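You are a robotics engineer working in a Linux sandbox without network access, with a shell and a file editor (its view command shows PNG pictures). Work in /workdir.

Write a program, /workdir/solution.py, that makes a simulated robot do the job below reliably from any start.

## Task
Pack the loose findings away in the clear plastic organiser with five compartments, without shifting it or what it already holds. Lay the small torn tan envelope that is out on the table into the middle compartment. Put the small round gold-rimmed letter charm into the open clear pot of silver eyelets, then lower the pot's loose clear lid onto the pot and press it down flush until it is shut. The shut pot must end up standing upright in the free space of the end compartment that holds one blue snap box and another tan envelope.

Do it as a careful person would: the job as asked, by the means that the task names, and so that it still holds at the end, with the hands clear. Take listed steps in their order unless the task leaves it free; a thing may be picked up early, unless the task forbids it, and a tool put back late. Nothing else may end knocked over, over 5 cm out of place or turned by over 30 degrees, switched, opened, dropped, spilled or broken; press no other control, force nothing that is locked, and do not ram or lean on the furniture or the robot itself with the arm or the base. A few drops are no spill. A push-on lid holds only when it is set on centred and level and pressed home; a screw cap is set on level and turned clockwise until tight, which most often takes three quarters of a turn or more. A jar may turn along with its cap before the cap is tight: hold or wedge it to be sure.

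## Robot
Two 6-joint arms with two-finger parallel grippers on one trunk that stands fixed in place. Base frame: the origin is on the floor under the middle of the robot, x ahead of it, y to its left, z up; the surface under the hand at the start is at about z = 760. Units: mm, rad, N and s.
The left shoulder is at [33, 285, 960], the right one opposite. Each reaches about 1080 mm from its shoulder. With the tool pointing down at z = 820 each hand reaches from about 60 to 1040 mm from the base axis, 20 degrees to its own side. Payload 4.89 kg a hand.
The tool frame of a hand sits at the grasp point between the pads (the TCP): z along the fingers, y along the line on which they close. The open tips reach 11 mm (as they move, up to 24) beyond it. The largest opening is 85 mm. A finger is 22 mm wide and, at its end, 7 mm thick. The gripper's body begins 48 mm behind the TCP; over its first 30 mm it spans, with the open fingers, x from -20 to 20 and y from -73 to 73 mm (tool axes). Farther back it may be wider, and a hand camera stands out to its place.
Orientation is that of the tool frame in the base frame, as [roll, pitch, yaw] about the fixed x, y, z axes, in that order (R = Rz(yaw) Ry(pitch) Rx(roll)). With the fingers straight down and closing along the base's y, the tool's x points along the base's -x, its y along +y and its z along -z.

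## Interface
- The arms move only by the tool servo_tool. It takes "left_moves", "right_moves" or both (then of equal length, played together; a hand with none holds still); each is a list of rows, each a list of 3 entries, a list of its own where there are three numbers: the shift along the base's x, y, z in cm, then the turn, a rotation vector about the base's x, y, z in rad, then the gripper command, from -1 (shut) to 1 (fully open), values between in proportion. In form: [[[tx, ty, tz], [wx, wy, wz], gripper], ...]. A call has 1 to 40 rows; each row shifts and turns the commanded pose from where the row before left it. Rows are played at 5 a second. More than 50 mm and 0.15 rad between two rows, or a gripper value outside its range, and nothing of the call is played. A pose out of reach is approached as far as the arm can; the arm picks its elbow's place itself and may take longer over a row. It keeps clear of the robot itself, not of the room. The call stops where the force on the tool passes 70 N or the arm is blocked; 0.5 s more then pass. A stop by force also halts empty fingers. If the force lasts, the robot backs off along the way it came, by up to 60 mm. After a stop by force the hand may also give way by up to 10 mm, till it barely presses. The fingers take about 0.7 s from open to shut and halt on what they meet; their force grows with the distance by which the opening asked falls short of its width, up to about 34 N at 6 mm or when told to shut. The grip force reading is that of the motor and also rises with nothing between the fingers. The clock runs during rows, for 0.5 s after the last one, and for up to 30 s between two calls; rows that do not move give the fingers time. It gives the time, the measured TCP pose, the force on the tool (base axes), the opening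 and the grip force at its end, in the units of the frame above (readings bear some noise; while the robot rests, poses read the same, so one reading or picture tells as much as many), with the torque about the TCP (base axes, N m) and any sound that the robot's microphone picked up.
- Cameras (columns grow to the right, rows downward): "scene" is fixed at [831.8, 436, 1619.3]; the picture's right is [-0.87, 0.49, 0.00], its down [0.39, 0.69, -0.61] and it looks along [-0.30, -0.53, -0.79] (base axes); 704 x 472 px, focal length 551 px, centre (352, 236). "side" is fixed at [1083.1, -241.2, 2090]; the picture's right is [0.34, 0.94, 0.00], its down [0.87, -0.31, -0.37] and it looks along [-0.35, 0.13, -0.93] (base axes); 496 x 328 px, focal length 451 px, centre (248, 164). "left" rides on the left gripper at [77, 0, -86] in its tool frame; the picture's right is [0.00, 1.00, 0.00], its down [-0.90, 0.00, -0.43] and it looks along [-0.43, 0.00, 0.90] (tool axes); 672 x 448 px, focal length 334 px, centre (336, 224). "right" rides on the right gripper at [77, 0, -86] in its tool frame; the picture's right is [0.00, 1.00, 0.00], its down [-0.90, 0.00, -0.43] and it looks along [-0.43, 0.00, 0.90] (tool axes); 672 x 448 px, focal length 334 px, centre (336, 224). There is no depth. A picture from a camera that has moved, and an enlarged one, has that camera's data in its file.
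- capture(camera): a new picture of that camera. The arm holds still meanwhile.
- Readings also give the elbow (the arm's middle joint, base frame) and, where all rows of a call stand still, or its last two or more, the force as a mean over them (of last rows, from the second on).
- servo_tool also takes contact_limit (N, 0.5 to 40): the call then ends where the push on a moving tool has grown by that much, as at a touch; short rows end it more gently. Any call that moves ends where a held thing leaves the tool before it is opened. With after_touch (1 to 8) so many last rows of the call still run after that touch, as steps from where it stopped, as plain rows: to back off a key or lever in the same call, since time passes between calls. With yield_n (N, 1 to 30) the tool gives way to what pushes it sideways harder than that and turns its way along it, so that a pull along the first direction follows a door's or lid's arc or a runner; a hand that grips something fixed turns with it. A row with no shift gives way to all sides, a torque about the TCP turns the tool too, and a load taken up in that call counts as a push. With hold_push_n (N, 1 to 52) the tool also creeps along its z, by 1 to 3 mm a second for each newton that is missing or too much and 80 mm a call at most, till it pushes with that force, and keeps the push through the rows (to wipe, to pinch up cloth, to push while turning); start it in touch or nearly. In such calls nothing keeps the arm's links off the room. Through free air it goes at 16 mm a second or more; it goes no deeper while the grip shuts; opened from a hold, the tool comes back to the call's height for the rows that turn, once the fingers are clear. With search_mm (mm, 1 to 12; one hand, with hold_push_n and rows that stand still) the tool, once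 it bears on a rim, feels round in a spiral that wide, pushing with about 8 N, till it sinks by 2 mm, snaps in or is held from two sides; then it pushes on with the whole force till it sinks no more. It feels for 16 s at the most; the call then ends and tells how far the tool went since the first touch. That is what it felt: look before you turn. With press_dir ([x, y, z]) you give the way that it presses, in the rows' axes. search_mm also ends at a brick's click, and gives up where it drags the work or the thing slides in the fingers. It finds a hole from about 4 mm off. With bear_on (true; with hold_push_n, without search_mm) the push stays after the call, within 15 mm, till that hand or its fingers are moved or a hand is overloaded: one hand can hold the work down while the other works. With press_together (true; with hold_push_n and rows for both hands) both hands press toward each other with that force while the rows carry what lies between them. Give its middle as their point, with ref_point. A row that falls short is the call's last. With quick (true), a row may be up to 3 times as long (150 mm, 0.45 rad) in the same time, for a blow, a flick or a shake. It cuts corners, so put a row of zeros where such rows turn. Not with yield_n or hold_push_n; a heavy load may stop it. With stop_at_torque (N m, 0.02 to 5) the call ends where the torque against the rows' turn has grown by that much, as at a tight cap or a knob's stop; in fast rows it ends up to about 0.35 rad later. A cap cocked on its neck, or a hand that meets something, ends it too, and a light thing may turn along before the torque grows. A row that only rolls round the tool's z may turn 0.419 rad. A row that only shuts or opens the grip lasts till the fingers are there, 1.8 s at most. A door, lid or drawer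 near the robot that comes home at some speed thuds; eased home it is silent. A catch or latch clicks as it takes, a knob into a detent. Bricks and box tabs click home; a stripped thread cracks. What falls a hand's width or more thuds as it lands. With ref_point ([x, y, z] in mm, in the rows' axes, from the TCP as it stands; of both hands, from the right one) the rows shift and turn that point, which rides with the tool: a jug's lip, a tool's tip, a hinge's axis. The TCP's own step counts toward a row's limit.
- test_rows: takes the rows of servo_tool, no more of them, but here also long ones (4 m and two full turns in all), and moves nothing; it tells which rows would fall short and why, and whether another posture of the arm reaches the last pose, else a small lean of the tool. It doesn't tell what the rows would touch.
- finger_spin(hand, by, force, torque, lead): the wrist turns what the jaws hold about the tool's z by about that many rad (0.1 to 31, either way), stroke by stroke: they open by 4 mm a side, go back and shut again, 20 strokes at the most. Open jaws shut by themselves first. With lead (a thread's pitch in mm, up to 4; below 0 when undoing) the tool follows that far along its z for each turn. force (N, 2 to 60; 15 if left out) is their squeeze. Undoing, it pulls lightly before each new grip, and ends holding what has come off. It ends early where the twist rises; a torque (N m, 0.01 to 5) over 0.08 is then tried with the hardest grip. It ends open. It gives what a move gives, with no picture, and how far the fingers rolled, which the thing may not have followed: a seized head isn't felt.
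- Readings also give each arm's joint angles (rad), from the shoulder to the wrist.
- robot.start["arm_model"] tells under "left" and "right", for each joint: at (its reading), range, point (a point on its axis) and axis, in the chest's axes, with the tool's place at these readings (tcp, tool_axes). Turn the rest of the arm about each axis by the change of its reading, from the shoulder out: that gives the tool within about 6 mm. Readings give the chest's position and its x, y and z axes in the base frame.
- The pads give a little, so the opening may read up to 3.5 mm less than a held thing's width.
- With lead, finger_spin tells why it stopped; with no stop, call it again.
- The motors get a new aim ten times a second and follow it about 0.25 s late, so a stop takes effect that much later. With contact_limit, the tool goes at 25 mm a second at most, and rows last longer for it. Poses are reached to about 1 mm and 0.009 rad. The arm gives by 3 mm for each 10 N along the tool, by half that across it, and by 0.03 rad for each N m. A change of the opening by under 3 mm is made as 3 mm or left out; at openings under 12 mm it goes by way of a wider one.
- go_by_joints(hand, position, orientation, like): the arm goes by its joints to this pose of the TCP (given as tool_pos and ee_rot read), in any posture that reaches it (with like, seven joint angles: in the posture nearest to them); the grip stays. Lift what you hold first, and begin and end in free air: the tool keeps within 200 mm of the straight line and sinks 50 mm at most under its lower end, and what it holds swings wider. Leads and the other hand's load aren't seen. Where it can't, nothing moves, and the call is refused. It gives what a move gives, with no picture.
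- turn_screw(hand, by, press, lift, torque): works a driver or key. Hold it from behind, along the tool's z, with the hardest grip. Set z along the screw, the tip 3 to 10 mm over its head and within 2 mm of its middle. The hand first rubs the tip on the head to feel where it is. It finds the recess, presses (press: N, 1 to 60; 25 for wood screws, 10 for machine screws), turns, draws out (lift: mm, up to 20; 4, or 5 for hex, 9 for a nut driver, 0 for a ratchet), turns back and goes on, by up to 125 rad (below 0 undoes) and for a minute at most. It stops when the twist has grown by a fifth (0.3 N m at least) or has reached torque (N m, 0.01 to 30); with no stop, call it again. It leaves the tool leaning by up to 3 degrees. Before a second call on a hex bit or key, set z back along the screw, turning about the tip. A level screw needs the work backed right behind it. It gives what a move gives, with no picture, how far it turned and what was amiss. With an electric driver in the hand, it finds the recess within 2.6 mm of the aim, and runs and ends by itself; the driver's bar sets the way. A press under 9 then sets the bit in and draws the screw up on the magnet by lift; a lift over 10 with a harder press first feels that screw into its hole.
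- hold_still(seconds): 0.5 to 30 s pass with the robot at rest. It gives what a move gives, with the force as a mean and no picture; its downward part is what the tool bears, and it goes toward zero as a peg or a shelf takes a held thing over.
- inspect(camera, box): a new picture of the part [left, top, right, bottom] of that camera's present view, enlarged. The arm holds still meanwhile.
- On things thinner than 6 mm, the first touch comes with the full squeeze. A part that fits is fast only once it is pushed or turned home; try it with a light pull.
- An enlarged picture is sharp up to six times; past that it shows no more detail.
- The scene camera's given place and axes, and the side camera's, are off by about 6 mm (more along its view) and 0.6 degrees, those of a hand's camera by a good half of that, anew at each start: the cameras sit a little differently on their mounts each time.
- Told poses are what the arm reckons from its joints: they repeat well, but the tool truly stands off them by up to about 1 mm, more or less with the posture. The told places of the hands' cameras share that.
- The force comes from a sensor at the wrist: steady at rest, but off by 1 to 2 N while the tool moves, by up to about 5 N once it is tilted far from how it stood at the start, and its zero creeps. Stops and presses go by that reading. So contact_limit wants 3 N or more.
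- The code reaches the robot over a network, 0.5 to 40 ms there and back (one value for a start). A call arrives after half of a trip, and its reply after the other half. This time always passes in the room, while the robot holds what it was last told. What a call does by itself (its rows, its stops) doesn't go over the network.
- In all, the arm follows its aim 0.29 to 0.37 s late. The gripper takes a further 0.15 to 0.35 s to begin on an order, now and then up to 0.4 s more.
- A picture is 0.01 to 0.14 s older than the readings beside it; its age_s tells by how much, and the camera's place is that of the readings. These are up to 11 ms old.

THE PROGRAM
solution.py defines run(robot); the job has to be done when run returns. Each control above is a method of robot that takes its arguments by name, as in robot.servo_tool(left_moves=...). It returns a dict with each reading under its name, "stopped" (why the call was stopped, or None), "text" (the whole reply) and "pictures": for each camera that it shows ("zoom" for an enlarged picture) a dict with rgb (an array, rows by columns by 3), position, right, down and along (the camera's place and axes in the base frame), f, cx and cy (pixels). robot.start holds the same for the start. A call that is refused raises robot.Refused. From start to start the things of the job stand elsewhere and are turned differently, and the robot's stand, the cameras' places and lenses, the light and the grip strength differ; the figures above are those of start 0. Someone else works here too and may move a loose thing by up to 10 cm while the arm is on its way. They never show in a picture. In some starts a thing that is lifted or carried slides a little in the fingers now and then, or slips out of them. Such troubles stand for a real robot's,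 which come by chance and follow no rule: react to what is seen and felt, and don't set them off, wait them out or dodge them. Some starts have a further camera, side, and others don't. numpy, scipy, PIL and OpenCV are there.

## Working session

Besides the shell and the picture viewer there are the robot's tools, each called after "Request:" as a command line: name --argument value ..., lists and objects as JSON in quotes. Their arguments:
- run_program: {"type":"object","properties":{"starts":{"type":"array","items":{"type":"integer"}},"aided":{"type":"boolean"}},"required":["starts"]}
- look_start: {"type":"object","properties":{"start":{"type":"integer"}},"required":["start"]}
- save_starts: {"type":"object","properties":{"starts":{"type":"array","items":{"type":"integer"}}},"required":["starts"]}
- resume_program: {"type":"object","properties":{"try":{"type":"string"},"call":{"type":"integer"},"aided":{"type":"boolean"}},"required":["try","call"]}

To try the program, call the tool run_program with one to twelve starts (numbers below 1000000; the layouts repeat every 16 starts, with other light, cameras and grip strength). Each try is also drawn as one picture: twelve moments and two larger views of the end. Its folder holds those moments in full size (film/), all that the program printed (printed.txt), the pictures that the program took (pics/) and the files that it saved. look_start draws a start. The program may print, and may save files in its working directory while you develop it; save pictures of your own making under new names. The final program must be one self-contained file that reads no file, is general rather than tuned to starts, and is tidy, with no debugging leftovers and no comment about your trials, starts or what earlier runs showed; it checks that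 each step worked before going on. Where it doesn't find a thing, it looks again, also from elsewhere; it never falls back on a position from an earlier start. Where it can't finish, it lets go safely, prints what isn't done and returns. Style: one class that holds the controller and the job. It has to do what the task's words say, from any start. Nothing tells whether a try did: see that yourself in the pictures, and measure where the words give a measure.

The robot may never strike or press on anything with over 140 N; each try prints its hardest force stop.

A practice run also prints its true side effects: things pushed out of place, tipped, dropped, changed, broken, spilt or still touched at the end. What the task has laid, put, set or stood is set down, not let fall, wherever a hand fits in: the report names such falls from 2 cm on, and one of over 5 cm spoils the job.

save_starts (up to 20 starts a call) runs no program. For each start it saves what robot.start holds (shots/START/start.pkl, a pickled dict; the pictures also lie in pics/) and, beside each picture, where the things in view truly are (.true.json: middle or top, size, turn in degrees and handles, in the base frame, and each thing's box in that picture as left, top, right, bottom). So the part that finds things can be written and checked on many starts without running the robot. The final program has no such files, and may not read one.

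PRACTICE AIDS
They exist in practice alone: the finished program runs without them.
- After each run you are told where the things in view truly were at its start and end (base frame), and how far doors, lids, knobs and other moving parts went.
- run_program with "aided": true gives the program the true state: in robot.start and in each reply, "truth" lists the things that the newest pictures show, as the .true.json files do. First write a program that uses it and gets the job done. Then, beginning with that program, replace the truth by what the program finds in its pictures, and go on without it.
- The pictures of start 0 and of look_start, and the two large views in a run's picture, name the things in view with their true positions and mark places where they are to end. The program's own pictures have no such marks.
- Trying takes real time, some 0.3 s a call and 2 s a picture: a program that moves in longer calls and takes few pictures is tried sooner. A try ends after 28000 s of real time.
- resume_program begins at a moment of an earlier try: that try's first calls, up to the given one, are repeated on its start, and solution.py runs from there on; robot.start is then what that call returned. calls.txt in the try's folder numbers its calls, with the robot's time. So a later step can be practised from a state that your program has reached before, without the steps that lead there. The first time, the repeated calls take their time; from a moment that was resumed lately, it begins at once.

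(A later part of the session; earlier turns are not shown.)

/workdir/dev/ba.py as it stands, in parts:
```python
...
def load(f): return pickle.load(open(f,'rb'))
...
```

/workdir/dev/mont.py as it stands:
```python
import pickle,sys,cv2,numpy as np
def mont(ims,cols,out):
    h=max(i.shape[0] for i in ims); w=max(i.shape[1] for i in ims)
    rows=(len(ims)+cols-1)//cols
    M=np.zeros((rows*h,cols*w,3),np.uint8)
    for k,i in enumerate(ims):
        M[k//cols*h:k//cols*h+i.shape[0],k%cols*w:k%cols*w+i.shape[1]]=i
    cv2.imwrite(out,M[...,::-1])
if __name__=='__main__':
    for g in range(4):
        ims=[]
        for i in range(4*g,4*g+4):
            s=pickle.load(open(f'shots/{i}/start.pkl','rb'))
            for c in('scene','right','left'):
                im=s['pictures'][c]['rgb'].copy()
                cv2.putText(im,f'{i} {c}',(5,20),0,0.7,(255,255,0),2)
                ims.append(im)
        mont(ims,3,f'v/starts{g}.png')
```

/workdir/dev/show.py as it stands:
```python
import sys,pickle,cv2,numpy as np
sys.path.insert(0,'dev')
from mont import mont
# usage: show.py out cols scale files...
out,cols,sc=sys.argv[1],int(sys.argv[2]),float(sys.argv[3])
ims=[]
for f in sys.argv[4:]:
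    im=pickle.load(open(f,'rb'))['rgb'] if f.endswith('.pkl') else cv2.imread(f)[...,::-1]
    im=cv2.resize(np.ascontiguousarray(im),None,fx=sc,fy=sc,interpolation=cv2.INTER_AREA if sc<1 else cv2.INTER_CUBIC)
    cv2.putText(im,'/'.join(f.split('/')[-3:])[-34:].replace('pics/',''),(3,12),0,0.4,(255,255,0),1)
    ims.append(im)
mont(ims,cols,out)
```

Request:
run_program --starts '[110,111,112,113,114,115,116,117,118,119,120,121]'

```text
start 110: the program ran to its end; ended at 391 s after 222 calls; force stops 0; side effects: none; picture: runs/045_start110/film.png
truly, at the start (base frame, mm): torn envelope middle [715.0, 331.0, 765.0], turned -165.0 degrees; organiser third bay top [798.0, 99.0, 762.0], turned -90.0 degrees; letter charm middle [621.0, -172.0, 761.0], turned -3.0 degrees; eyelet pot middle [485.0, -260.0, 773.0], turned -25.0 degrees; organiser fifth bay top [798.0, -9.0, 762.0], turned -90.0 degrees; eyelet dish middle [800.0, -430.0, 772.0], turned -90.0 degrees; setting mat middle [780.0, -235.0, 761.0], turned -89.0 degrees; eyelet pot lid middle [603.0, 20.0, 762.0], turned -90.0 degrees; gem jar lid middle [729.0, 153.0, 782.0], turned -90.0 degrees; purple gem jar middle [742.0, 153.0, 782.0], turned -90.0 degrees; navy button middle [737.0, 211.0, 774.0], turned -70.0 degrees; sorting dish middle [935.0, -430.0, 772.0], turned -90.0 degrees; brass button middle [736.0, 225.0, 774.0], turned -70.0 degrees; topaz gem jar middle [762.0, 153.0, 782.0], turned -90.0 degrees; blue leather blank middle [935.0, -308.0, 761.0], turned -59.0 degrees; brad box middle [750.0, 212.0, 767.0], turned -90.0 degrees
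truly, at the end (base frame, mm): torn envelope middle [785.0, 100.0, 769.0], turned -89.0 degrees; organiser third bay top [798.0, 99.0, 762.0], turned -90.0 degrees; letter charm middle [747.0, -8.0, 775.0], turned -17.0 degrees; eyelet pot middle [746.0, -8.0, 775.0], turned -27.0 degrees; organiser fifth bay top [798.0, -9.0, 762.0], turned -90.0 degrees
truly, parts that move: bead scale tare button slides from 0 (shut) to 2 (open) mm: -0 at the start, -0 to -0 on the way, -0 at the end; yellow setter grip slides from 0 (shut) to 40 (open) mm: -0 at the start, -0 to -0 on the way, -0 at the end; teal setter grip slides from 0 (shut) to 40 (open) mm: -0 at the start, -0 to -0 on the way, -0 at the end; red setter grip slides from 0 (shut) to 40 (open) mm: -0 at the start, -0 to -0 on the way, -0 at the end; organiser lid turns from 0 (shut) to 144 (open) degrees: 144.1 at the start, 144.1 to 144.1 on the way, 144.1 at the end; press lever turns from -48 (shut) to 1 (open) degrees: -48 at the start, -48 to -48 on the way, -48 at the end
lay the envelope into the middle compartment: the envelope slipped out of the fingers
lay the envelope into the middle compartment: the envelope lay hemmed in
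put the charm into the pot: the charm slipped out of the fingers
put the charm into the pot: the charm slipped out of the fingers
All is packed.

start 111: the program ran to its end; ended at 326 s after 185 calls; force stops 0; side effects: none; picture: runs/045_start111/film.png
truly, at the start (base frame, mm): torn envelope middle [544.0, 99.0, 765.0], turned 133.0 degrees; organiser third bay top [748.0, 99.0, 762.0], turned -90.0 degrees; letter charm middle [498.0, -359.0, 761.0], turned -93.0 degrees; eyelet pot middle [413.0, -111.0, 773.0], turned 25.0 degrees; organiser fifth bay top [748.0, -9.0, 762.0], turned -90.0 degrees; eyelet dish middle [750.0, -430.0, 772.0], turned -90.0 degrees; setting mat middle [730.0, -235.0, 761.0], turned -89.0 degrees; gem jar lid middle [679.0, 153.0, 782.0], turned -90.0 degrees; purple gem jar middle [692.0, 153.0, 782.0], turned -90.0 degrees; eyelet pot lid middle [553.0, 20.0, 762.0], turned -90.0 degrees; topaz gem jar middle [712.0, 153.0, 782.0], turned -90.0 degrees; brass button middle [686.0, 225.0, 774.0], turned -70.0 degrees; amber gem jar middle [732.0, 153.0, 782.0], turned -90.0 degrees; gold star snap box middle [707.0, 45.0, 773.0], turned -91.0 degrees; cream button middle [711.0, 212.0, 774.0], turned -70.0 degrees; green button middle [699.0, 232.0, 774.0], turned -70.0 degrees
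truly, at the end (base frame, mm): torn envelope middle [733.0, 101.0, 770.0], turned 92.0 degrees; organiser third bay top [748.0, 99.0, 762.0], turned -90.0 degrees; letter charm middle [692.0, -11.0, 776.0], turned -86.0 degrees; eyelet pot middle [696.0, -10.0, 775.0], turned 24.0 degrees; organiser fifth bay top [748.0, -9.0, 762.0], turned -90.0 degrees
truly, parts that move: bead scale tare button slides from 0 (shut) to 2 (open) mm: -0 at the start, -0 to -0 on the way, -0 at the end; yellow setter grip slides from 0 (shut) to 40 (open) mm: -0 at the start, -0 to -0 on the way, -0 at the end; organiser lid turns from 0 (shut) to 144 (open) degrees: 144.1 at the start, 144.1 to 144.1 on the way, 144.1 at the end; red setter grip slides from 0 (shut) to 40 (open) mm: -0 at the start, -0 to -0 on the way, -0 at the end; teal setter grip slides from 0 (shut) to 40 (open) mm: -0 at the start, -0 to -0 on the way, -0 at the end
lay the envelope into the middle compartment: the envelope slipped out of the fingers
All is packed.

start 112: the program ran to its end; ended at 364 s after 215 calls; force stops 0; side effects: none; picture: runs/045_start112/film.png
truly, at the start (base frame, mm): torn envelope middle [640.0, 207.0, 765.0], turned -179.0 degrees; organiser third bay top [848.0, 49.0, 762.0], turned -90.0 degrees; letter charm middle [665.0, -416.0, 761.0], turned 137.0 degrees; eyelet pot middle [651.0, -109.0, 773.0], turned 40.0 degrees; organiser fifth bay top [848.0, -59.0, 762.0], turned -90.0 degrees; eyelet pot lid middle [653.0, -30.0, 762.0], turned -90.0 degrees; gem jar lid middle [779.0, 103.0, 782.0], turned -90.0 degrees; purple gem jar middle [792.0, 103.0, 782.0], turned -90.0 degrees; brad box middle [799.0, 162.0, 767.0], turned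 -90.0 degrees; topaz gem jar middle [812.0, 103.0, 782.0], turned -90.0 degrees; cream button middle [811.0, 162.0, 774.0], turned -70.0 degrees; maroon button middle [810.0, 181.0, 774.0], turned -70.0 degrees; setting mat middle [830.0, -285.0, 761.0], turned -89.0 degrees; black button middle [821.0, 181.0, 773.0], turned -70.0 degrees; ribbon slide middle [807.0, 48.0, 763.0], turned -90.0 degrees; amber gem jar middle [832.0, 103.0, 782.0], turned -90.0 degrees
truly, at the end (base frame, mm): torn envelope middle [837.0, 50.0, 769.0], turned -89.0 degrees; organiser third bay top [848.0, 49.0, 762.0], turned -90.0 degrees; letter charm middle [793.0, -63.0, 776.0], turned 139.0 degrees; eyelet pot middle [795.0, -59.0, 775.0], turned 39.0 degrees; organiser fifth bay top [848.0, -59.0, 762.0], turned -90.0 degrees
truly, parts that move: yellow setter grip slides from 0 (shut) to 40 (open) mm: -0 at the start, -0 to -0 on the way, -0 at the end; teal setter grip slides from 0 (shut) to 40 (open) mm: -0 at the start, -0 to -0 on the way, -0 at the end; bead scale tare button slides from 0 (shut) to 2 (open) mm: -0 at the start, -0 to -0 on the way, -0 at the end; organiser lid turns from 0 (shut) to 144 (open) degrees: 144.1 at the start, 144.1 to 144.1 on the way, 144.1 at the end
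lay the envelope into the middle compartment: the envelope slipped out of the fingers
shut the pot: the lid does not go onto the pot
All is packed.

start 113: the program ran to its end; ended at 347 s after 211 calls; force stops 0; side effects: none; picture: runs/045_start113/film.png
truly, at the start (base frame, mm): torn envelope middle [489.0, 112.0, 765.0], turned -169.0 degrees; organiser third bay top [798.0, 99.0, 762.0], turned -90.0 degrees; letter charm middle [458.0, -351.0, 761.0], turned 69.0 degrees; eyelet pot middle [669.0, -41.0, 773.0], turned -94.0 degrees; organiser fifth bay top [798.0, -9.0, 762.0], turned -90.0 degrees; gem jar lid middle [729.0, 153.0, 782.0], turned -90.0 degrees; brass button middle [736.0, 225.0, 774.0], turned -70.0 degrees; setting mat middle [780.0, -235.0, 761.0], turned -89.0 degrees; purple gem jar middle [742.0, 153.0, 782.0], turned -90.0 degrees; maroon button middle [760.0, 231.0, 774.0], turned -70.0 degrees; brad box middle [750.0, 212.0, 767.0], turned -90.0 degrees; cream button middle [761.0, 212.0, 774.0], turned -70.0 degrees; topaz gem jar middle [762.0, 153.0, 782.0], turned -90.0 degrees; black button middle [771.0, 231.0, 773.0], turned -70.0 degrees; black eyelet middle [784.0, -434.0, 770.0], turned -90.0 degrees; nickel eyelet middle [803.0, -418.0, 770.0], turned -90.0 degrees
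truly, at the end (base frame, mm): torn envelope middle [786.0, 99.0, 769.0], turned -89.0 degrees; organiser third bay top [798.0, 99.0, 762.0], turned -90.0 degrees; letter charm middle [745.0, -4.0, 776.0], turned 93.0 degrees; eyelet pot middle [745.0, -8.0, 775.0], turned -93.0 degrees; organiser fifth bay top [798.0, -9.0, 762.0], turned -90.0 degrees
truly, parts that move: yellow setter grip slides from 0 (shut) to 40 (open) mm: -0 at the start, -0 to -0 on the way, -0 at the end; teal setter grip slides from 0 (shut) to 40 (open) mm: -0 at the start, -0 to -0 on the way, -0 at the end; red setter grip slides from 0 (shut) to 40 (open) mm: -0 at the start, -0 to -0 on the way, -0 at the end; organiser lid turns from 0 (shut) to 144 (open) degrees: 144.1 at the start, 144.1 to 144.1 on the way, 144.1 at the end
put the charm into the pot: the charm slipped out of the fingers
stand the pot in the end compartment: the pot has slid in the fingers
All is packed.

start 114: the program ran to its end; ended at 300 s after 171 calls; force stops 0; side effects: none; picture: runs/045_start114/film.png
truly, at the start (base frame, mm): torn envelope middle [482.0, 39.0, 765.0], turned 165.0 degrees; organiser third bay top [748.0, 49.0, 762.0], turned -90.0 degrees; letter charm middle [437.0, -176.0, 761.0], turned 97.0 degrees; eyelet pot middle [415.0, -224.0, 773.0], turned 90.0 degrees; organiser fifth bay top [748.0, -59.0, 762.0], turned -90.0 degrees; brass button middle [686.0, 175.0, 774.0], turned -70.0 degrees; grey button middle [691.0, 184.0, 773.0], turned -70.0 degrees; green button middle [699.0, 182.0, 774.0], turned -70.0 degrees; maroon button middle [710.0, 182.0, 774.0], turned -70.0 degrees; navy button middle [687.0, 161.0, 774.0], turned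 -70.0 degrees; black button middle [721.0, 182.0, 773.0], turned -70.0 degrees; cream button middle [711.0, 162.0, 774.0], turned -70.0 degrees; brad box middle [699.0, 162.0, 767.0], turned -90.0 degrees; gem jar lid middle [679.0, 103.0, 782.0], turned -90.0 degrees; purple gem jar middle [692.0, 103.0, 782.0], turned -90.0 degrees; topaz gem jar middle [712.0, 103.0, 782.0], turned -90.0 degrees
truly, at the end (base frame, mm): torn envelope middle [731.0, 50.0, 769.0], turned 88.0 degrees; organiser third bay top [748.0, 49.0, 762.0], turned -90.0 degrees; letter charm middle [693.0, -60.0, 776.0], turned 110.0 degrees; eyelet pot middle [695.0, -59.0, 775.0], turned 88.0 degrees; organiser fifth bay top [748.0, -59.0, 762.0], turned -90.0 degrees; press lever middle [801.0, 540.0, 902.0], turned to -48.0 degrees (shut -48.0, open 1.0)
truly, parts that move: press lever turns from -48 (shut) to 1 (open) degrees: -48 at the start, -48 to -48 on the way, -48 at the end; yellow setter grip slides from 0 (shut) to 40 (open) mm: -0 at the start, -0 to -0 on the way, -0 at the end; organiser lid turns from 0 (shut) to 144 (open) degrees: 144.1 at the start, 144.1 to 144.1 on the way, 144.1 at the end; red setter grip slides from 0 (shut) to 40 (open) mm: -0 at the start, -0 to -0 on the way, -0 at the end; teal setter grip slides from 0 (shut) to 40 (open) mm: -0 at the start, -0 to -0 on the way, -0 at the end
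All is packed.

start 115: the program ran to its end; ended at 333 s after 199 calls; force stops 0; side effects: torn envelope was let fall 5 cm into its place; picture: runs/045_start115/film.png
truly, at the start (base frame, mm): torn envelope middle [685.0, 340.0, 765.0], turned -30.0 degrees; organiser third bay top [798.0, 149.0, 762.0], turned -90.0 degrees; letter charm middle [590.0, -232.0, 761.0], turned 22.0 degrees; eyelet pot middle [498.0, 41.0, 773.0], turned -109.0 degrees; organiser fifth bay top [798.0, 41.0, 762.0], turned -90.0 degrees; eyelet pot lid middle [603.0, 70.0, 762.0], turned -90.0 degrees; gem jar lid middle [729.0, 203.0, 782.0], turned -90.0 degrees; brass button middle [736.0, 275.0, 774.0], turned -70.0 degrees; setting mat middle [780.0, -185.0, 761.0], turned -89.0 degrees; navy button middle [737.0, 261.0, 774.0], turned -70.0 degrees; purple gem jar middle [742.0, 203.0, 782.0], turned -90.0 degrees; green button middle [749.0, 282.0, 774.0], turned -70.0 degrees; maroon button middle [760.0, 281.0, 774.0], turned -70.0 degrees; cream button middle [761.0, 262.0, 774.0], turned -70.0 degrees; brad box middle [750.0, 262.0, 767.0], turned -90.0 degrees; topaz gem jar middle [762.0, 203.0, 782.0], turned -90.0 degrees
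truly, at the end (base frame, mm): torn envelope middle [769.0, 156.0, 769.0], turned -95.0 degrees; organiser third bay top [798.0, 149.0, 762.0], turned -90.0 degrees; letter charm middle [747.0, 44.0, 776.0], turned 43.0 degrees; eyelet pot middle [745.0, 42.0, 775.0], turned -110.0 degrees; organiser fifth bay top [798.0, 41.0, 762.0], turned -90.0 degrees
truly, parts that move: teal setter grip slides from 0 (shut) to 40 (open) mm: -0 at the start, -0 to -0 on the way, -0 at the end; yellow setter grip slides from 0 (shut) to 40 (open) mm: -0 at the start, -0 to -0 on the way, -0 at the end; organiser lid turns from 0 (shut) to 144 (open) degrees: 144.1 at the start, 144.1 to 144.1 on the way, 144.1 at the end; red setter grip slides from 0 (shut) to 40 (open) mm: -0 at the start, -0 to -0 on the way, -0 at the end
lay the envelope into the middle compartment: the envelope slipped out of the fingers
shut the pot: the lid does not go onto the pot
All is packed.

start 116: the program ran to its end; ended at 341 s after 205 calls; force stops 0; side effects: none; picture: runs/045_start116/film.png
truly, at the start (base frame, mm): torn envelope middle [543.0, 198.0, 765.0], turned -150.0 degrees; organiser third bay top [748.0, 99.0, 762.0], turned -90.0 degrees; letter charm middle [610.0, -116.0, 761.0], turned 41.0 degrees; eyelet pot middle [535.0, -336.0, 773.0], turned 47.0 degrees; organiser fifth bay top [748.0, -9.0, 762.0], turned -90.0 degrees; gem jar lid middle [679.0, 153.0, 782.0], turned -90.0 degrees; purple gem jar middle [692.0, 153.0, 782.0], turned -90.0 degrees; navy button middle [687.0, 211.0, 774.0], turned -70.0 degrees; brass button middle [686.0, 225.0, 774.0], turned -70.0 degrees; topaz gem jar middle [712.0, 153.0, 782.0], turned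 -90.0 degrees; green button middle [699.0, 232.0, 774.0], turned -70.0 degrees; cream button middle [711.0, 212.0, 774.0], turned -70.0 degrees; maroon button middle [710.0, 232.0, 774.0], turned -70.0 degrees; amber gem jar middle [732.0, 153.0, 782.0], turned -90.0 degrees; brad box middle [699.0, 212.0, 767.0], turned -90.0 degrees; black button middle [721.0, 232.0, 773.0], turned -70.0 degrees
truly, at the end (base frame, mm): torn envelope middle [736.0, 99.0, 769.0], turned -89.0 degrees; organiser third bay top [748.0, 99.0, 762.0], turned -90.0 degrees; letter charm middle [694.0, -10.0, 776.0], turned 33.0 degrees; eyelet pot middle [697.0, -8.0, 775.0], turned 45.0 degrees; organiser fifth bay top [748.0, -9.0, 762.0], turned -90.0 degrees
truly, parts that move: yellow setter grip slides from 0 (shut) to 40 (open) mm: -0 at the start, -0 to -0 on the way, -0 at the end; organiser lid turns from 0 (shut) to 144 (open) degrees: 144.1 at the start, 144.1 to 144.1 on the way, 144.1 at the end; red setter grip slides from 0 (shut) to 40 (open) mm: -0 at the start, -0 to -0 on the way, -0 at the end; teal setter grip slides from 0 (shut) to 40 (open) mm: -0 at the start, -0 to -0 on the way, -0 at the end; bead scale tare button slides from 0 (shut) to 2 (open) mm: -0 at the start, -0 to -0 on the way, -0 at the end
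put the charm into the pot: the fingers missed the charm
All is packed.

start 117: the program ran to its end; ended at 379 s after 213 calls; force stops 0; side effects: none; picture: runs/045_start117/film.png
truly, at the start (base frame, mm): torn envelope middle [508.0, -14.0, 765.0], turned -141.0 degrees; organiser third bay top [798.0, 49.0, 762.0], turned -90.0 degrees; letter charm middle [483.0, -156.0, 761.0], turned 131.0 degrees; eyelet pot middle [656.0, -310.0, 773.0], turned 14.0 degrees; organiser fifth bay top [798.0, -59.0, 762.0], turned -90.0 degrees; gem jar lid middle [729.0, 103.0, 782.0], turned -90.0 degrees; jet button middle [728.0, 183.0, 773.0], turned -70.0 degrees; brass button middle [736.0, 175.0, 774.0], turned -70.0 degrees; navy button middle [737.0, 161.0, 774.0], turned -70.0 degrees; purple gem jar middle [742.0, 103.0, 782.0], turned -90.0 degrees; green button middle [749.0, 182.0, 774.0], turned -70.0 degrees; eyelet pot lid middle [603.0, -30.0, 762.0], turned -90.0 degrees; setting mat middle [780.0, -285.0, 761.0], turned -88.0 degrees; brad box middle [749.0, 162.0, 767.0], turned -90.0 degrees; maroon button middle [760.0, 182.0, 774.0], turned -70.0 degrees; cream button middle [761.0, 162.0, 774.0], turned -70.0 degrees
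truly, at the end (base frame, mm): torn envelope middle [785.0, 50.0, 769.0], turned -89.0 degrees; organiser third bay top [798.0, 49.0, 762.0], turned -90.0 degrees; letter charm middle [743.0, -59.0, 775.0], turned 146.0 degrees; eyelet pot middle [745.0, -58.0, 775.0], turned 14.0 degrees; organiser fifth bay top [798.0, -59.0, 762.0], turned -90.0 degrees
truly, parts that move: yellow setter grip slides from 0 (shut) to 40 (open) mm: -0 at the start, -0 to -0 on the way, -0 at the end; organiser lid turns from 0 (shut) to 144 (open) degrees: 144.1 at the start, 144.1 to 144.1 on the way, 144.1 at the end; teal setter grip slides from 0 (shut) to 40 (open) mm: -0 at the start, -0 to -0 on the way, -0 at the end
lay the envelope into the middle compartment: the envelope slipped out of the fingers
shut the pot: the lid does not go onto the pot
All is packed.

start 118: the program ran to its end; ended at 311 s after 174 calls; force stops 0; side effects: none; picture: runs/045_start118/film.png
truly, at the start (base frame, mm): torn envelope middle [511.0, -13.0, 765.0], turned 55.0 degrees; organiser third bay top [798.0, 49.0, 762.0], turned -90.0 degrees; letter charm middle [540.0, -158.0, 761.0], turned -100.0 degrees; eyelet pot middle [508.0, -216.0, 773.0], turned 123.0 degrees; organiser fifth bay top [798.0, -59.0, 762.0], turned -90.0 degrees; gem jar lid middle [729.0, 103.0, 782.0], turned -90.0 degrees; navy button middle [737.0, 161.0, 774.0], turned -70.0 degrees; brass button middle [736.0, 175.0, 774.0], turned -70.0 degrees; purple gem jar middle [742.0, 103.0, 782.0], turned -90.0 degrees; topaz gem jar middle [762.0, 103.0, 782.0], turned -90.0 degrees; brad box middle [749.0, 162.0, 767.0], turned -90.0 degrees; cream button middle [761.0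, 162.0, 774.0], turned -70.0 degrees; maroon button middle [760.0, 181.0, 774.0], turned -70.0 degrees; black button middle [771.0, 181.0, 773.0], turned -70.0 degrees; eyelet pot lid middle [603.0, -30.0, 762.0], turned -90.0 degrees; amber gem jar middle [782.0, 103.0, 782.0], turned -90.0 degrees
truly, at the end (base frame, mm): torn envelope middle [783.0, 51.0, 770.0], turned 92.0 degrees; organiser third bay top [798.0, 49.0, 762.0], turned -90.0 degrees; letter charm middle [747.0, -61.0, 776.0], turned -106.0 degrees; eyelet pot middle [745.0, -59.0, 775.0], turned 125.0 degrees; organiser fifth bay top [798.0, -59.0, 762.0], turned -90.0 degrees
truly, parts that move: yellow setter grip slides from 0 (shut) to 40 (open) mm: -0 at the start, -0 to -0 on the way, -0 at the end; organiser lid turns from 0 (shut) to 144 (open) degrees: 144.1 at the start, 144.1 to 144.1 on the way, 144.1 at the end; red setter grip slides from 0 (shut) to 40 (open) mm: -0 at the start, -0 to -0 on the way, -0 at the end; teal setter grip slides from 0 (shut) to 40 (open) mm: -0 at the start, -0 to -0 on the way, -0 at the end
All is packed.

start 119: the program ran to its end; ended at 489 s after 291 calls; force stops 0; side effects: torn envelope was let fall 4 cm into its place; picture: runs/045_start119/film.png
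truly, at the start (base frame, mm): torn envelope middle [661.0, 336.0, 765.0], turned -26.0 degrees; organiser third bay top [798.0, 99.0, 762.0], turned -90.0 degrees; letter charm middle [639.0, -279.0, 761.0], turned -29.0 degrees; eyelet pot middle [452.0, 35.0, 773.0], turned -31.0 degrees; organiser fifth bay top [798.0, -9.0, 762.0], turned -90.0 degrees; setting mat middle [780.0, -235.0, 761.0], turned -89.0 degrees; eyelet dish middle [800.0, -430.0, 772.0], turned -90.0 degrees; blue leather blank middle [935.0, -308.0, 761.0], turned -59.0 degrees; brass button middle [736.0, 225.0, 774.0], turned -70.0 degrees; navy button middle [737.0, 211.0, 774.0], turned -70.0 degrees; maroon button middle [760.0, 231.0, 774.0], turned -70.0 degrees; red leather blank middle [949.0, -234.0, 761.0], turned -98.0 degrees; sorting dish middle [935.0, -430.0, 772.0], turned -90.0 degrees; tan leather blank middle [935.0, -175.0, 761.0], turned -77.0 degrees; cream button middle [761.0, 212.0, 774.0], turned -70.0 degrees; brad box middle [750.0, 212.0, 767.0], turned -90.0 degrees
truly, at the end (base frame, mm): torn envelope middle [695.0, 93.0, 762.0], turned -86.0 degrees; organiser third bay top [798.0, 99.0, 762.0], turned -90.0 degrees; letter charm middle [744.0, -8.0, 776.0], turned -6.0 degrees; eyelet pot middle [746.0, -10.0, 775.0], turned -31.0 degrees; organiser fifth bay top [798.0, -9.0, 762.0], turned -90.0 degrees
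truly, parts that move: yellow setter grip slides from 0 (shut) to 40 (open) mm: -0 at the start, -0 to -0 on the way, -0 at the end; teal setter grip slides from 0 (shut) to 40 (open) mm: -0 at the start, -0 to -0 on the way, -0 at the end; red setter grip slides from 0 (shut) to 40 (open) mm: -0 at the start, -0 to -0 on the way, -0 at the end; organiser lid turns from 0 (shut) to 144 (open) degrees: 144.1 at the start, 144.1 to 144.1 on the way, 144.1 at the end; press lever turns from -48 (shut) to 1 (open) degrees: -48 at the start, -48 to -48 on the way, -48 at the end
lay the envelope into the middle compartment: the envelope slipped out of the fingers
lay the envelope into the middle compartment: the envelope is too near the organiser
lay the envelope into the middle compartment: the envelope is too near the organiser
lay the envelope into the middle compartment: the envelope is too near the organiser
lay the envelope into the middle compartment: the envelope is too near the organiser
lay the envelope into the middle compartment: the envelope is too near the organiser
lay the envelope into the middle compartment: the envelope is too near the organiser
lay the envelope into the middle compartment: the envelope is too near the organiser
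lay the envelope into the middle compartment: the envelope is too near the organiser
lay the envelope into the middle compartment: the envelope is too near the organiser
lay the envelope into the middle compartment: the envelope is too near the organiser
lay the envelope into the middle compartment: the envelope is too near the organiser
put the charm into the pot: the charm slipped out of the fingers
put the charm into the pot: the charm slipped out of the fingers
Not done: lay the envelope into the middle compartment

start 120: the program ran to its end; ended at 367 s after 233 calls; force stops 0; side effects: none; picture: runs/045_start120/film.png
truly, at the start (base frame, mm): torn envelope middle [529.0, 208.0, 765.0], turned 44.0 degrees; organiser third bay top [848.0, 99.0, 762.0], turned -90.0 degrees; letter charm middle [518.0, -346.0, 761.0], turned -103.0 degrees; eyelet pot middle [504.0, -19.0, 773.0], turned -177.0 degrees; organiser fifth bay top [848.0, -9.0, 762.0], turned -90.0 degrees; setting mat middle [830.0, -235.0, 761.0], turned -89.0 degrees; eyelet pot lid middle [653.0, 20.0, 762.0], turned -90.0 degrees; eyelet dish middle [850.0, -430.0, 772.0], turned -90.0 degrees; gem jar lid middle [779.0, 153.0, 782.0], turned -90.0 degrees; brass button middle [786.0, 225.0, 774.0], turned -70.0 degrees; pewter flower snap box middle [855.0, -12.0, 773.0], turned -90.0 degrees
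truly, at the end (base frame, mm): torn envelope middle [834.0, 101.0, 769.0], turned 92.0 degrees; organiser third bay top [848.0, 99.0, 762.0], turned -90.0 degrees; letter charm middle [801.0, -11.0, 775.0], turned -98.0 degrees; eyelet pot middle [796.0, -9.0, 775.0], turned -176.0 degrees; organiser fifth bay top [848.0, -9.0, 762.0], turned -90.0 degrees
truly, parts that move: teal setter grip slides from 0 (shut) to 40 (open) mm: -0 at the start, -0 to -0 on the way, -0 at the end; yellow setter grip slides from 0 (shut) to 40 (open) mm: -0 at the start, -0 to -0 on the way, -0 at the end; organiser lid turns from 0 (shut) to 144 (open) degrees: 144.1 at the start, 144.1 to 144.1 on the way, 144.1 at the end
put the charm into the pot: the charm slipped out of the fingers
put the charm into the pot: the charm slipped out of the fingers
put the charm into the pot: the charm slipped out of the fingers
All is packed.

start 121: the program ran to its end; ended at 330 s after 199 calls; force stops 0; side effects: none; picture: runs/045_start121/film.png
truly, at the start (base frame, mm): torn envelope middle [476.0, 288.0, 765.0], turned 126.0 degrees; organiser third bay top [748.0, 49.0, 762.0], turned -90.0 degrees; letter charm middle [670.0, -426.0, 761.0], turned -4.0 degrees; eyelet pot middle [444.0, -255.0, 773.0], turned -60.0 degrees; organiser fifth bay top [748.0, -59.0, 762.0], turned -90.0 degrees; gem jar lid middle [679.0, 103.0, 782.0], turned -90.0 degrees; brass button middle [686.0, 175.0, 774.0], turned -70.0 degrees; navy button middle [687.0, 161.0, 774.0], turned -70.0 degrees; grey button middle [691.0, 184.0, 773.0], turned -70.0 degrees; purple gem jar middle [692.0, 103.0, 782.0], turned -90.0 degrees; green button middle [699.0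, 182.0, 774.0], turned -70.0 degrees; maroon button middle [710.0, 182.0, 774.0], turned -70.0 degrees; cream button middle [711.0, 162.0, 774.0], turned -70.0 degrees; topaz gem jar middle [712.0, 103.0, 782.0], turned -90.0 degrees; black button middle [721.0, 182.0, 773.0], turned -70.0 degrees; brad box middle [699.0, 162.0, 767.0], turned -90.0 degrees
truly, at the end (base frame, mm): torn envelope middle [733.0, 51.0, 770.0], turned 92.0 degrees; organiser third bay top [748.0, 49.0, 762.0], turned -90.0 degrees; letter charm middle [694.0, -58.0, 776.0], turned 10.0 degrees; eyelet pot middle [695.0, -59.0, 775.0], turned -64.0 degrees; organiser fifth bay top [748.0, -59.0, 762.0], turned -90.0 degrees; press lever middle [801.0, 540.0, 902.0], turned to -48.0 degrees (shut -48.0, open 1.0)
truly, parts that move: press lever turns from -48 (shut) to 1 (open) degrees: -48 at the start, -48 to -48 on the way, -48 at the end; yellow setter grip slides from 0 (shut) to 40 (open) mm: -0 at the start, -0 to -0 on the way, -0 at the end; organiser lid turns from 0 (shut) to 144 (open) degrees: 144.1 at the start, 144.1 to 144.1 on the way, 144.1 at the end; red setter grip slides from 0 (shut) to 40 (open) mm: -0 at the start, -0 to -0 on the way, -0 at the end; teal setter grip slides from 0 (shut) to 40 (open) mm: -0 at the start, -0 to -0 on the way, -0 at the end; bead scale tare button slides from 0 (shut) to 2 (open) mm: -0 at the start, -0 to -0 on the way, -0 at the end
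put the charm into the pot: the fingers missed the charm
All is packed.
```

```bash
cd /workdir; for s in 119 115 110 111 112 117; do echo "== $s"; python3 - <<E
import json,glob
out=[]
for f in sorted(glob.glob('runs/045_start$s/pics/*.json'))[16:27]:
    n=int(f.split('/')[-1][:3]); j=json.load(open(f)); out.append(f"{n}:{[round(v) for v in j['position']]}")
print(' '.join(out))
E
done; sed -n 44,66p runs/045_start119/calls.txt | tr '\n' ';'; echo; sed -n 44,66p runs/045_start115/calls.txt | tr '\n' ';'
```

```text
== 119
33:[725, 76, 1046] 35:[724, 75, 965] 38:[677, -44, 986] 40:[663, -7, 945] 43:[731, -216, 1236] 45:[732, -222, 1236] 46:[732, -222, 1236] 52:[682, 0, 1057] 54:[699, -1, 948] 57:[729, -76, 968] 59:[729, -76, 1047]
== 115
32:[736, 126, 1047] 34:[736, 126, 967] 37:[690, 98, 987] 39:[676, 45, 948] 42:[667, 348, 1237] 43:[667, 348, 1237] 45:[657, 342, 942] 46:[657, 342, 942] 61:[636, 227, 878] 66:[784, 166, 994] 72:[683, 51, 1055]
== 110
33:[729, 74, 1049] 35:[731, 74, 969] 38:[684, 45, 989] 40:[669, -8, 948] 43:[693, 326, 1238] 44:[693, 326, 1238] 46:[688, 332, 944] 47:[688, 332, 944] 64:[621, 182, 955] 67:[661, 252, 955] 69:[627, 255, 954]
== 111
33:[675, 75, 1049] 35:[676, 75, 968] 38:[631, 46, 988] 40:[615, -8, 948] 43:[511, 95, 1238] 44:[511, 94, 1238] 46:[517, 98, 943] 47:[517, 98, 943] 64:[562, 100, 955] 65:[562, 100, 955] 79:[592, 24, 879]
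== 112
33:[784, 24, 964] 35:[784, 25, 964] 38:[738, -5, 989] 40:[722, -57, 948] 43:[614, 208, 1238] 44:[614, 208, 1238] 46:[612, 208, 943] 47:[613, 208, 943] 62:[685, -27, 878] 67:[662, 50, 954] 68:[662, 50, 954]
== 117
33:[730, 24, 1048] 35:[731, 23, 969] 38:[684, -4, 987] 40:[670, -58, 948] 43:[486, -24, 1237] 44:[486, -24, 1237] 46:[481, -16, 943] 47:[481, -16, 943] 64:[597, 40, 954] 66:[576, 19, 954] 67:[576, 18, 954]
44 93.5 s inspect;45 98.0 s servo_tool;46 98.0 s inspect;47 100.5 s servo_tool;48 100.5 s inspect;49 107.0 s servo_tool;50 107.0 s inspect;51 109.6 s servo_tool;52 109.6 s inspect;53 114.2 s servo_tool;54 114.3 s inspect;55 116.8 s servo_tool;56 116.8 s inspect;57 121.5 s servo_tool;58 121.5 s inspect;59 121.6 s inspect;60 125.1 s servo_tool;61 125.1 s inspect;62 125.2 s inspect;63 127.8 s servo_tool;64 130.1 s servo_tool;65 131.3 s servo_tool;66 134.4 s servo_tool;
44 90.7 s servo_tool;45 92.3 s servo_tool;46 94.1 s servo_tool;47 95.4 s servo_tool;48 99.9 s servo_tool;49 100.0 s inspect;50 103.1 s servo_tool;51 104.4 s servo_tool;52 106.1 s servo_tool;53 106.1 s inspect;54 108.1 s servo_tool;55 113.1 s servo_tool;56 114.3 s servo_tool;57 118.3 s servo_tool;58 118.4 s inspect;59 121.5 s servo_tool;60 121.5 s inspect;61 126.0 s servo_tool;62 126.1 s inspect;63 128.6 s servo_tool;64 128.7 s inspect;65 135.4 s servo_tool;66 135.5 s inspect;
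```

```bash
cd /workdir && ls runs/045_start119/pics/*.png | sed -n 26,45p | xargs -n1 basename | tr '\n' ' '; python3 - <<E
import json,glob
out=[]
for f in sorted(glob.glob('runs/045_start119/pics/*.json'))[26:48]:
    n=int(f.split('/')[-1][:3]); j=json.load(open(f)); out.append(f"{n}:{[round(v) for v in j['position']]}")
print(' '.join(out))
E
sed -n 66,92p runs/045_start119/calls.txt | tr '\n' ';'; grep -h "left the\|slid" runs/0{2,3}*/log.txt | grep TEXT | head -5; ls runs/*/log.txt | wc -l
```

```text
057_zoom.png 059_zoom.png 062_zoom.png 064_zoom.png 067_zoom.png 069_zoom.png 072_zoom.png 073_zoom.png 075_zoom.png 076_zoom.png 090_zoom.png 094_zoom.png 097_zoom.png 099_zoom.png 100_zoom.png 103_zoom.png 106_zoom.png 107_zoom.png 110_zoom.png 113_zoom.png 59:[729, -76, 1047] 62:[730, 71, 1048] 64:[729, 72, 968] 67:[685, 44, 988] 69:[668, -10, 948] 72:[629, 334, 1238] 73:[630, 334, 1238] 75:[632, 337, 942] 76:[632, 337, 942] 90:[637, 177, 878] 94:[784, 113, 994] 97:[752, 101, 954] 99:[670, 101, 954] 100:[670, 101, 954] 103:[786, 114, 994] 106:[667, 96, 954] 107:[667, 96, 954] 110:[785, 114, 994] 113:[667, 95, 953] 114:[667, 95, 953] 117:[785, 113, 994] 120:[666, 95, 953]
66 134.4 s servo_tool;67 136.5 s servo_tool;68 137.6 s servo_tool;69 139.2 s servo_tool;70 140.9 s servo_tool;71 142.0 s servo_tool;72 144.9 s servo_tool;73 144.9 s inspect;74 148.5 s servo_tool;75 149.8 s servo_tool;76 151.4 s servo_tool;77 151.4 s inspect;78 157.2 s servo_tool;79 157.2 s inspect;80 158.6 s servo_tool;81 158.6 s inspect;82 158.7 s inspect;83 161.1 s servo_tool;84 165.4 s servo_tool;85 165.4 s inspect;86 171.1 s servo_tool;87 171.1 s inspect;88 171.2 s inspect;89 173.1 s servo_tool;90 177.4 s servo_tool;91 177.4 s inspect;92 182.8 s servo_tool;89s TEXT [656.30 48.40] 819.66 stopped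 in row 4 (left hand): the held thing left the tool; the commanded pose is now the measured one
109s TEXT [657.20 244.30] 797.27 stopped in row 6 (left hand): the held thing left the tool; the commanded pose is now the measured one
91s TEXT [732.00 100.70] 816.26 stopped in row 9 (left hand): the held thing left the tool; the commanded pose is now the measured one
203s TEXT [541.40 -174.70] 797.60 stopped in row 7 (right hand): the held thing left the tool; the commanded pose is now the measured one
521s TEXT [531.30 -121.30] 797.39 stopped in row 11 (right hand): the held thing left the tool; the commanded pose is now the measured one
64
```

```bash
cd /workdir && python3 dev/show.py /tmp/m2.png 3 0.8 runs/045_start119/pics/{076,090,100}_zoom.png; grep -h "left the" runs/0{2,3}*/log.txt | grep TEXT | grep "left hand" | cut -c1-60 | tr '\n' ';'
```

```text
89s TEXT [656.30 48.40] 819.66 stopped in row 4 (left hand):;109s TEXT [657.20 244.30] 797.27 stopped in row 6 (left hand;91s TEXT [732.00 100.70] 816.26 stopped in row 9 (left hand);149s TEXT [669.90 49.00] 797.10 stopped in row 10 (left hand;112s TEXT [595.30 189.20] 768.40 stopped in row 8 (left hand;94s TEXT [593.10 27.30] 797.60 stopped in row 8 (left hand):;91s TEXT [650.20 236.20] 768.95 stopped in row 5 (left hand);113s TEXT [642.50 184.10] 769.55 stopped in row 4 (left hand;137s TEXT [638.60 99.70] 769.15 stopped in row 6 (left hand);92s TEXT [733.20 98.70] 815.81 stopped in row 5 (left hand):;124s TEXT [586.10 49.40] 769.36 stopped in row 10 (left hand;151s TEXT [624.80 48.00] 815.56 stopped in row 5 (left hand);202s TEXT [584.40 48.60] 769.10 stopped in row 2 (left hand);84s TEXT [483.60 38.30] 770.83 stopped in row 2 (left hand):;110s TEXT [734.70 47.30] 813.29 stopped in row 10 (left hand;89s TEXT [525.90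 -5.60] 798.00 stopped in row 4 (left hand):;117s TEXT [784.40 49.80] 808.00 stopped in row 10 (left hand;89s TEXT [542.00 2.40] 797.40 stopped in row 5 (left hand): ;124s TEXT [662.30 49.10] 818.75 stopped in row 7 (left hand);87s TEXT [641.30 205.50] 765.17 stopped in row 3 (left hand);88s TEXT [519.70 110.00] 770.06 stopped in row 5 (left hand);90s TEXT [473.70 -11.00] 771.29 stopped in row 3 (left hand);112s TEXT [474.60 -10.50] 790.28 stopped in row 1 (left hand;596s TEXT [601.10 351.00] 763.92 stopped in row 3 (left hand;320s TEXT [641.00 203.70] 764.34 stopped in row 2 (left hand;
```

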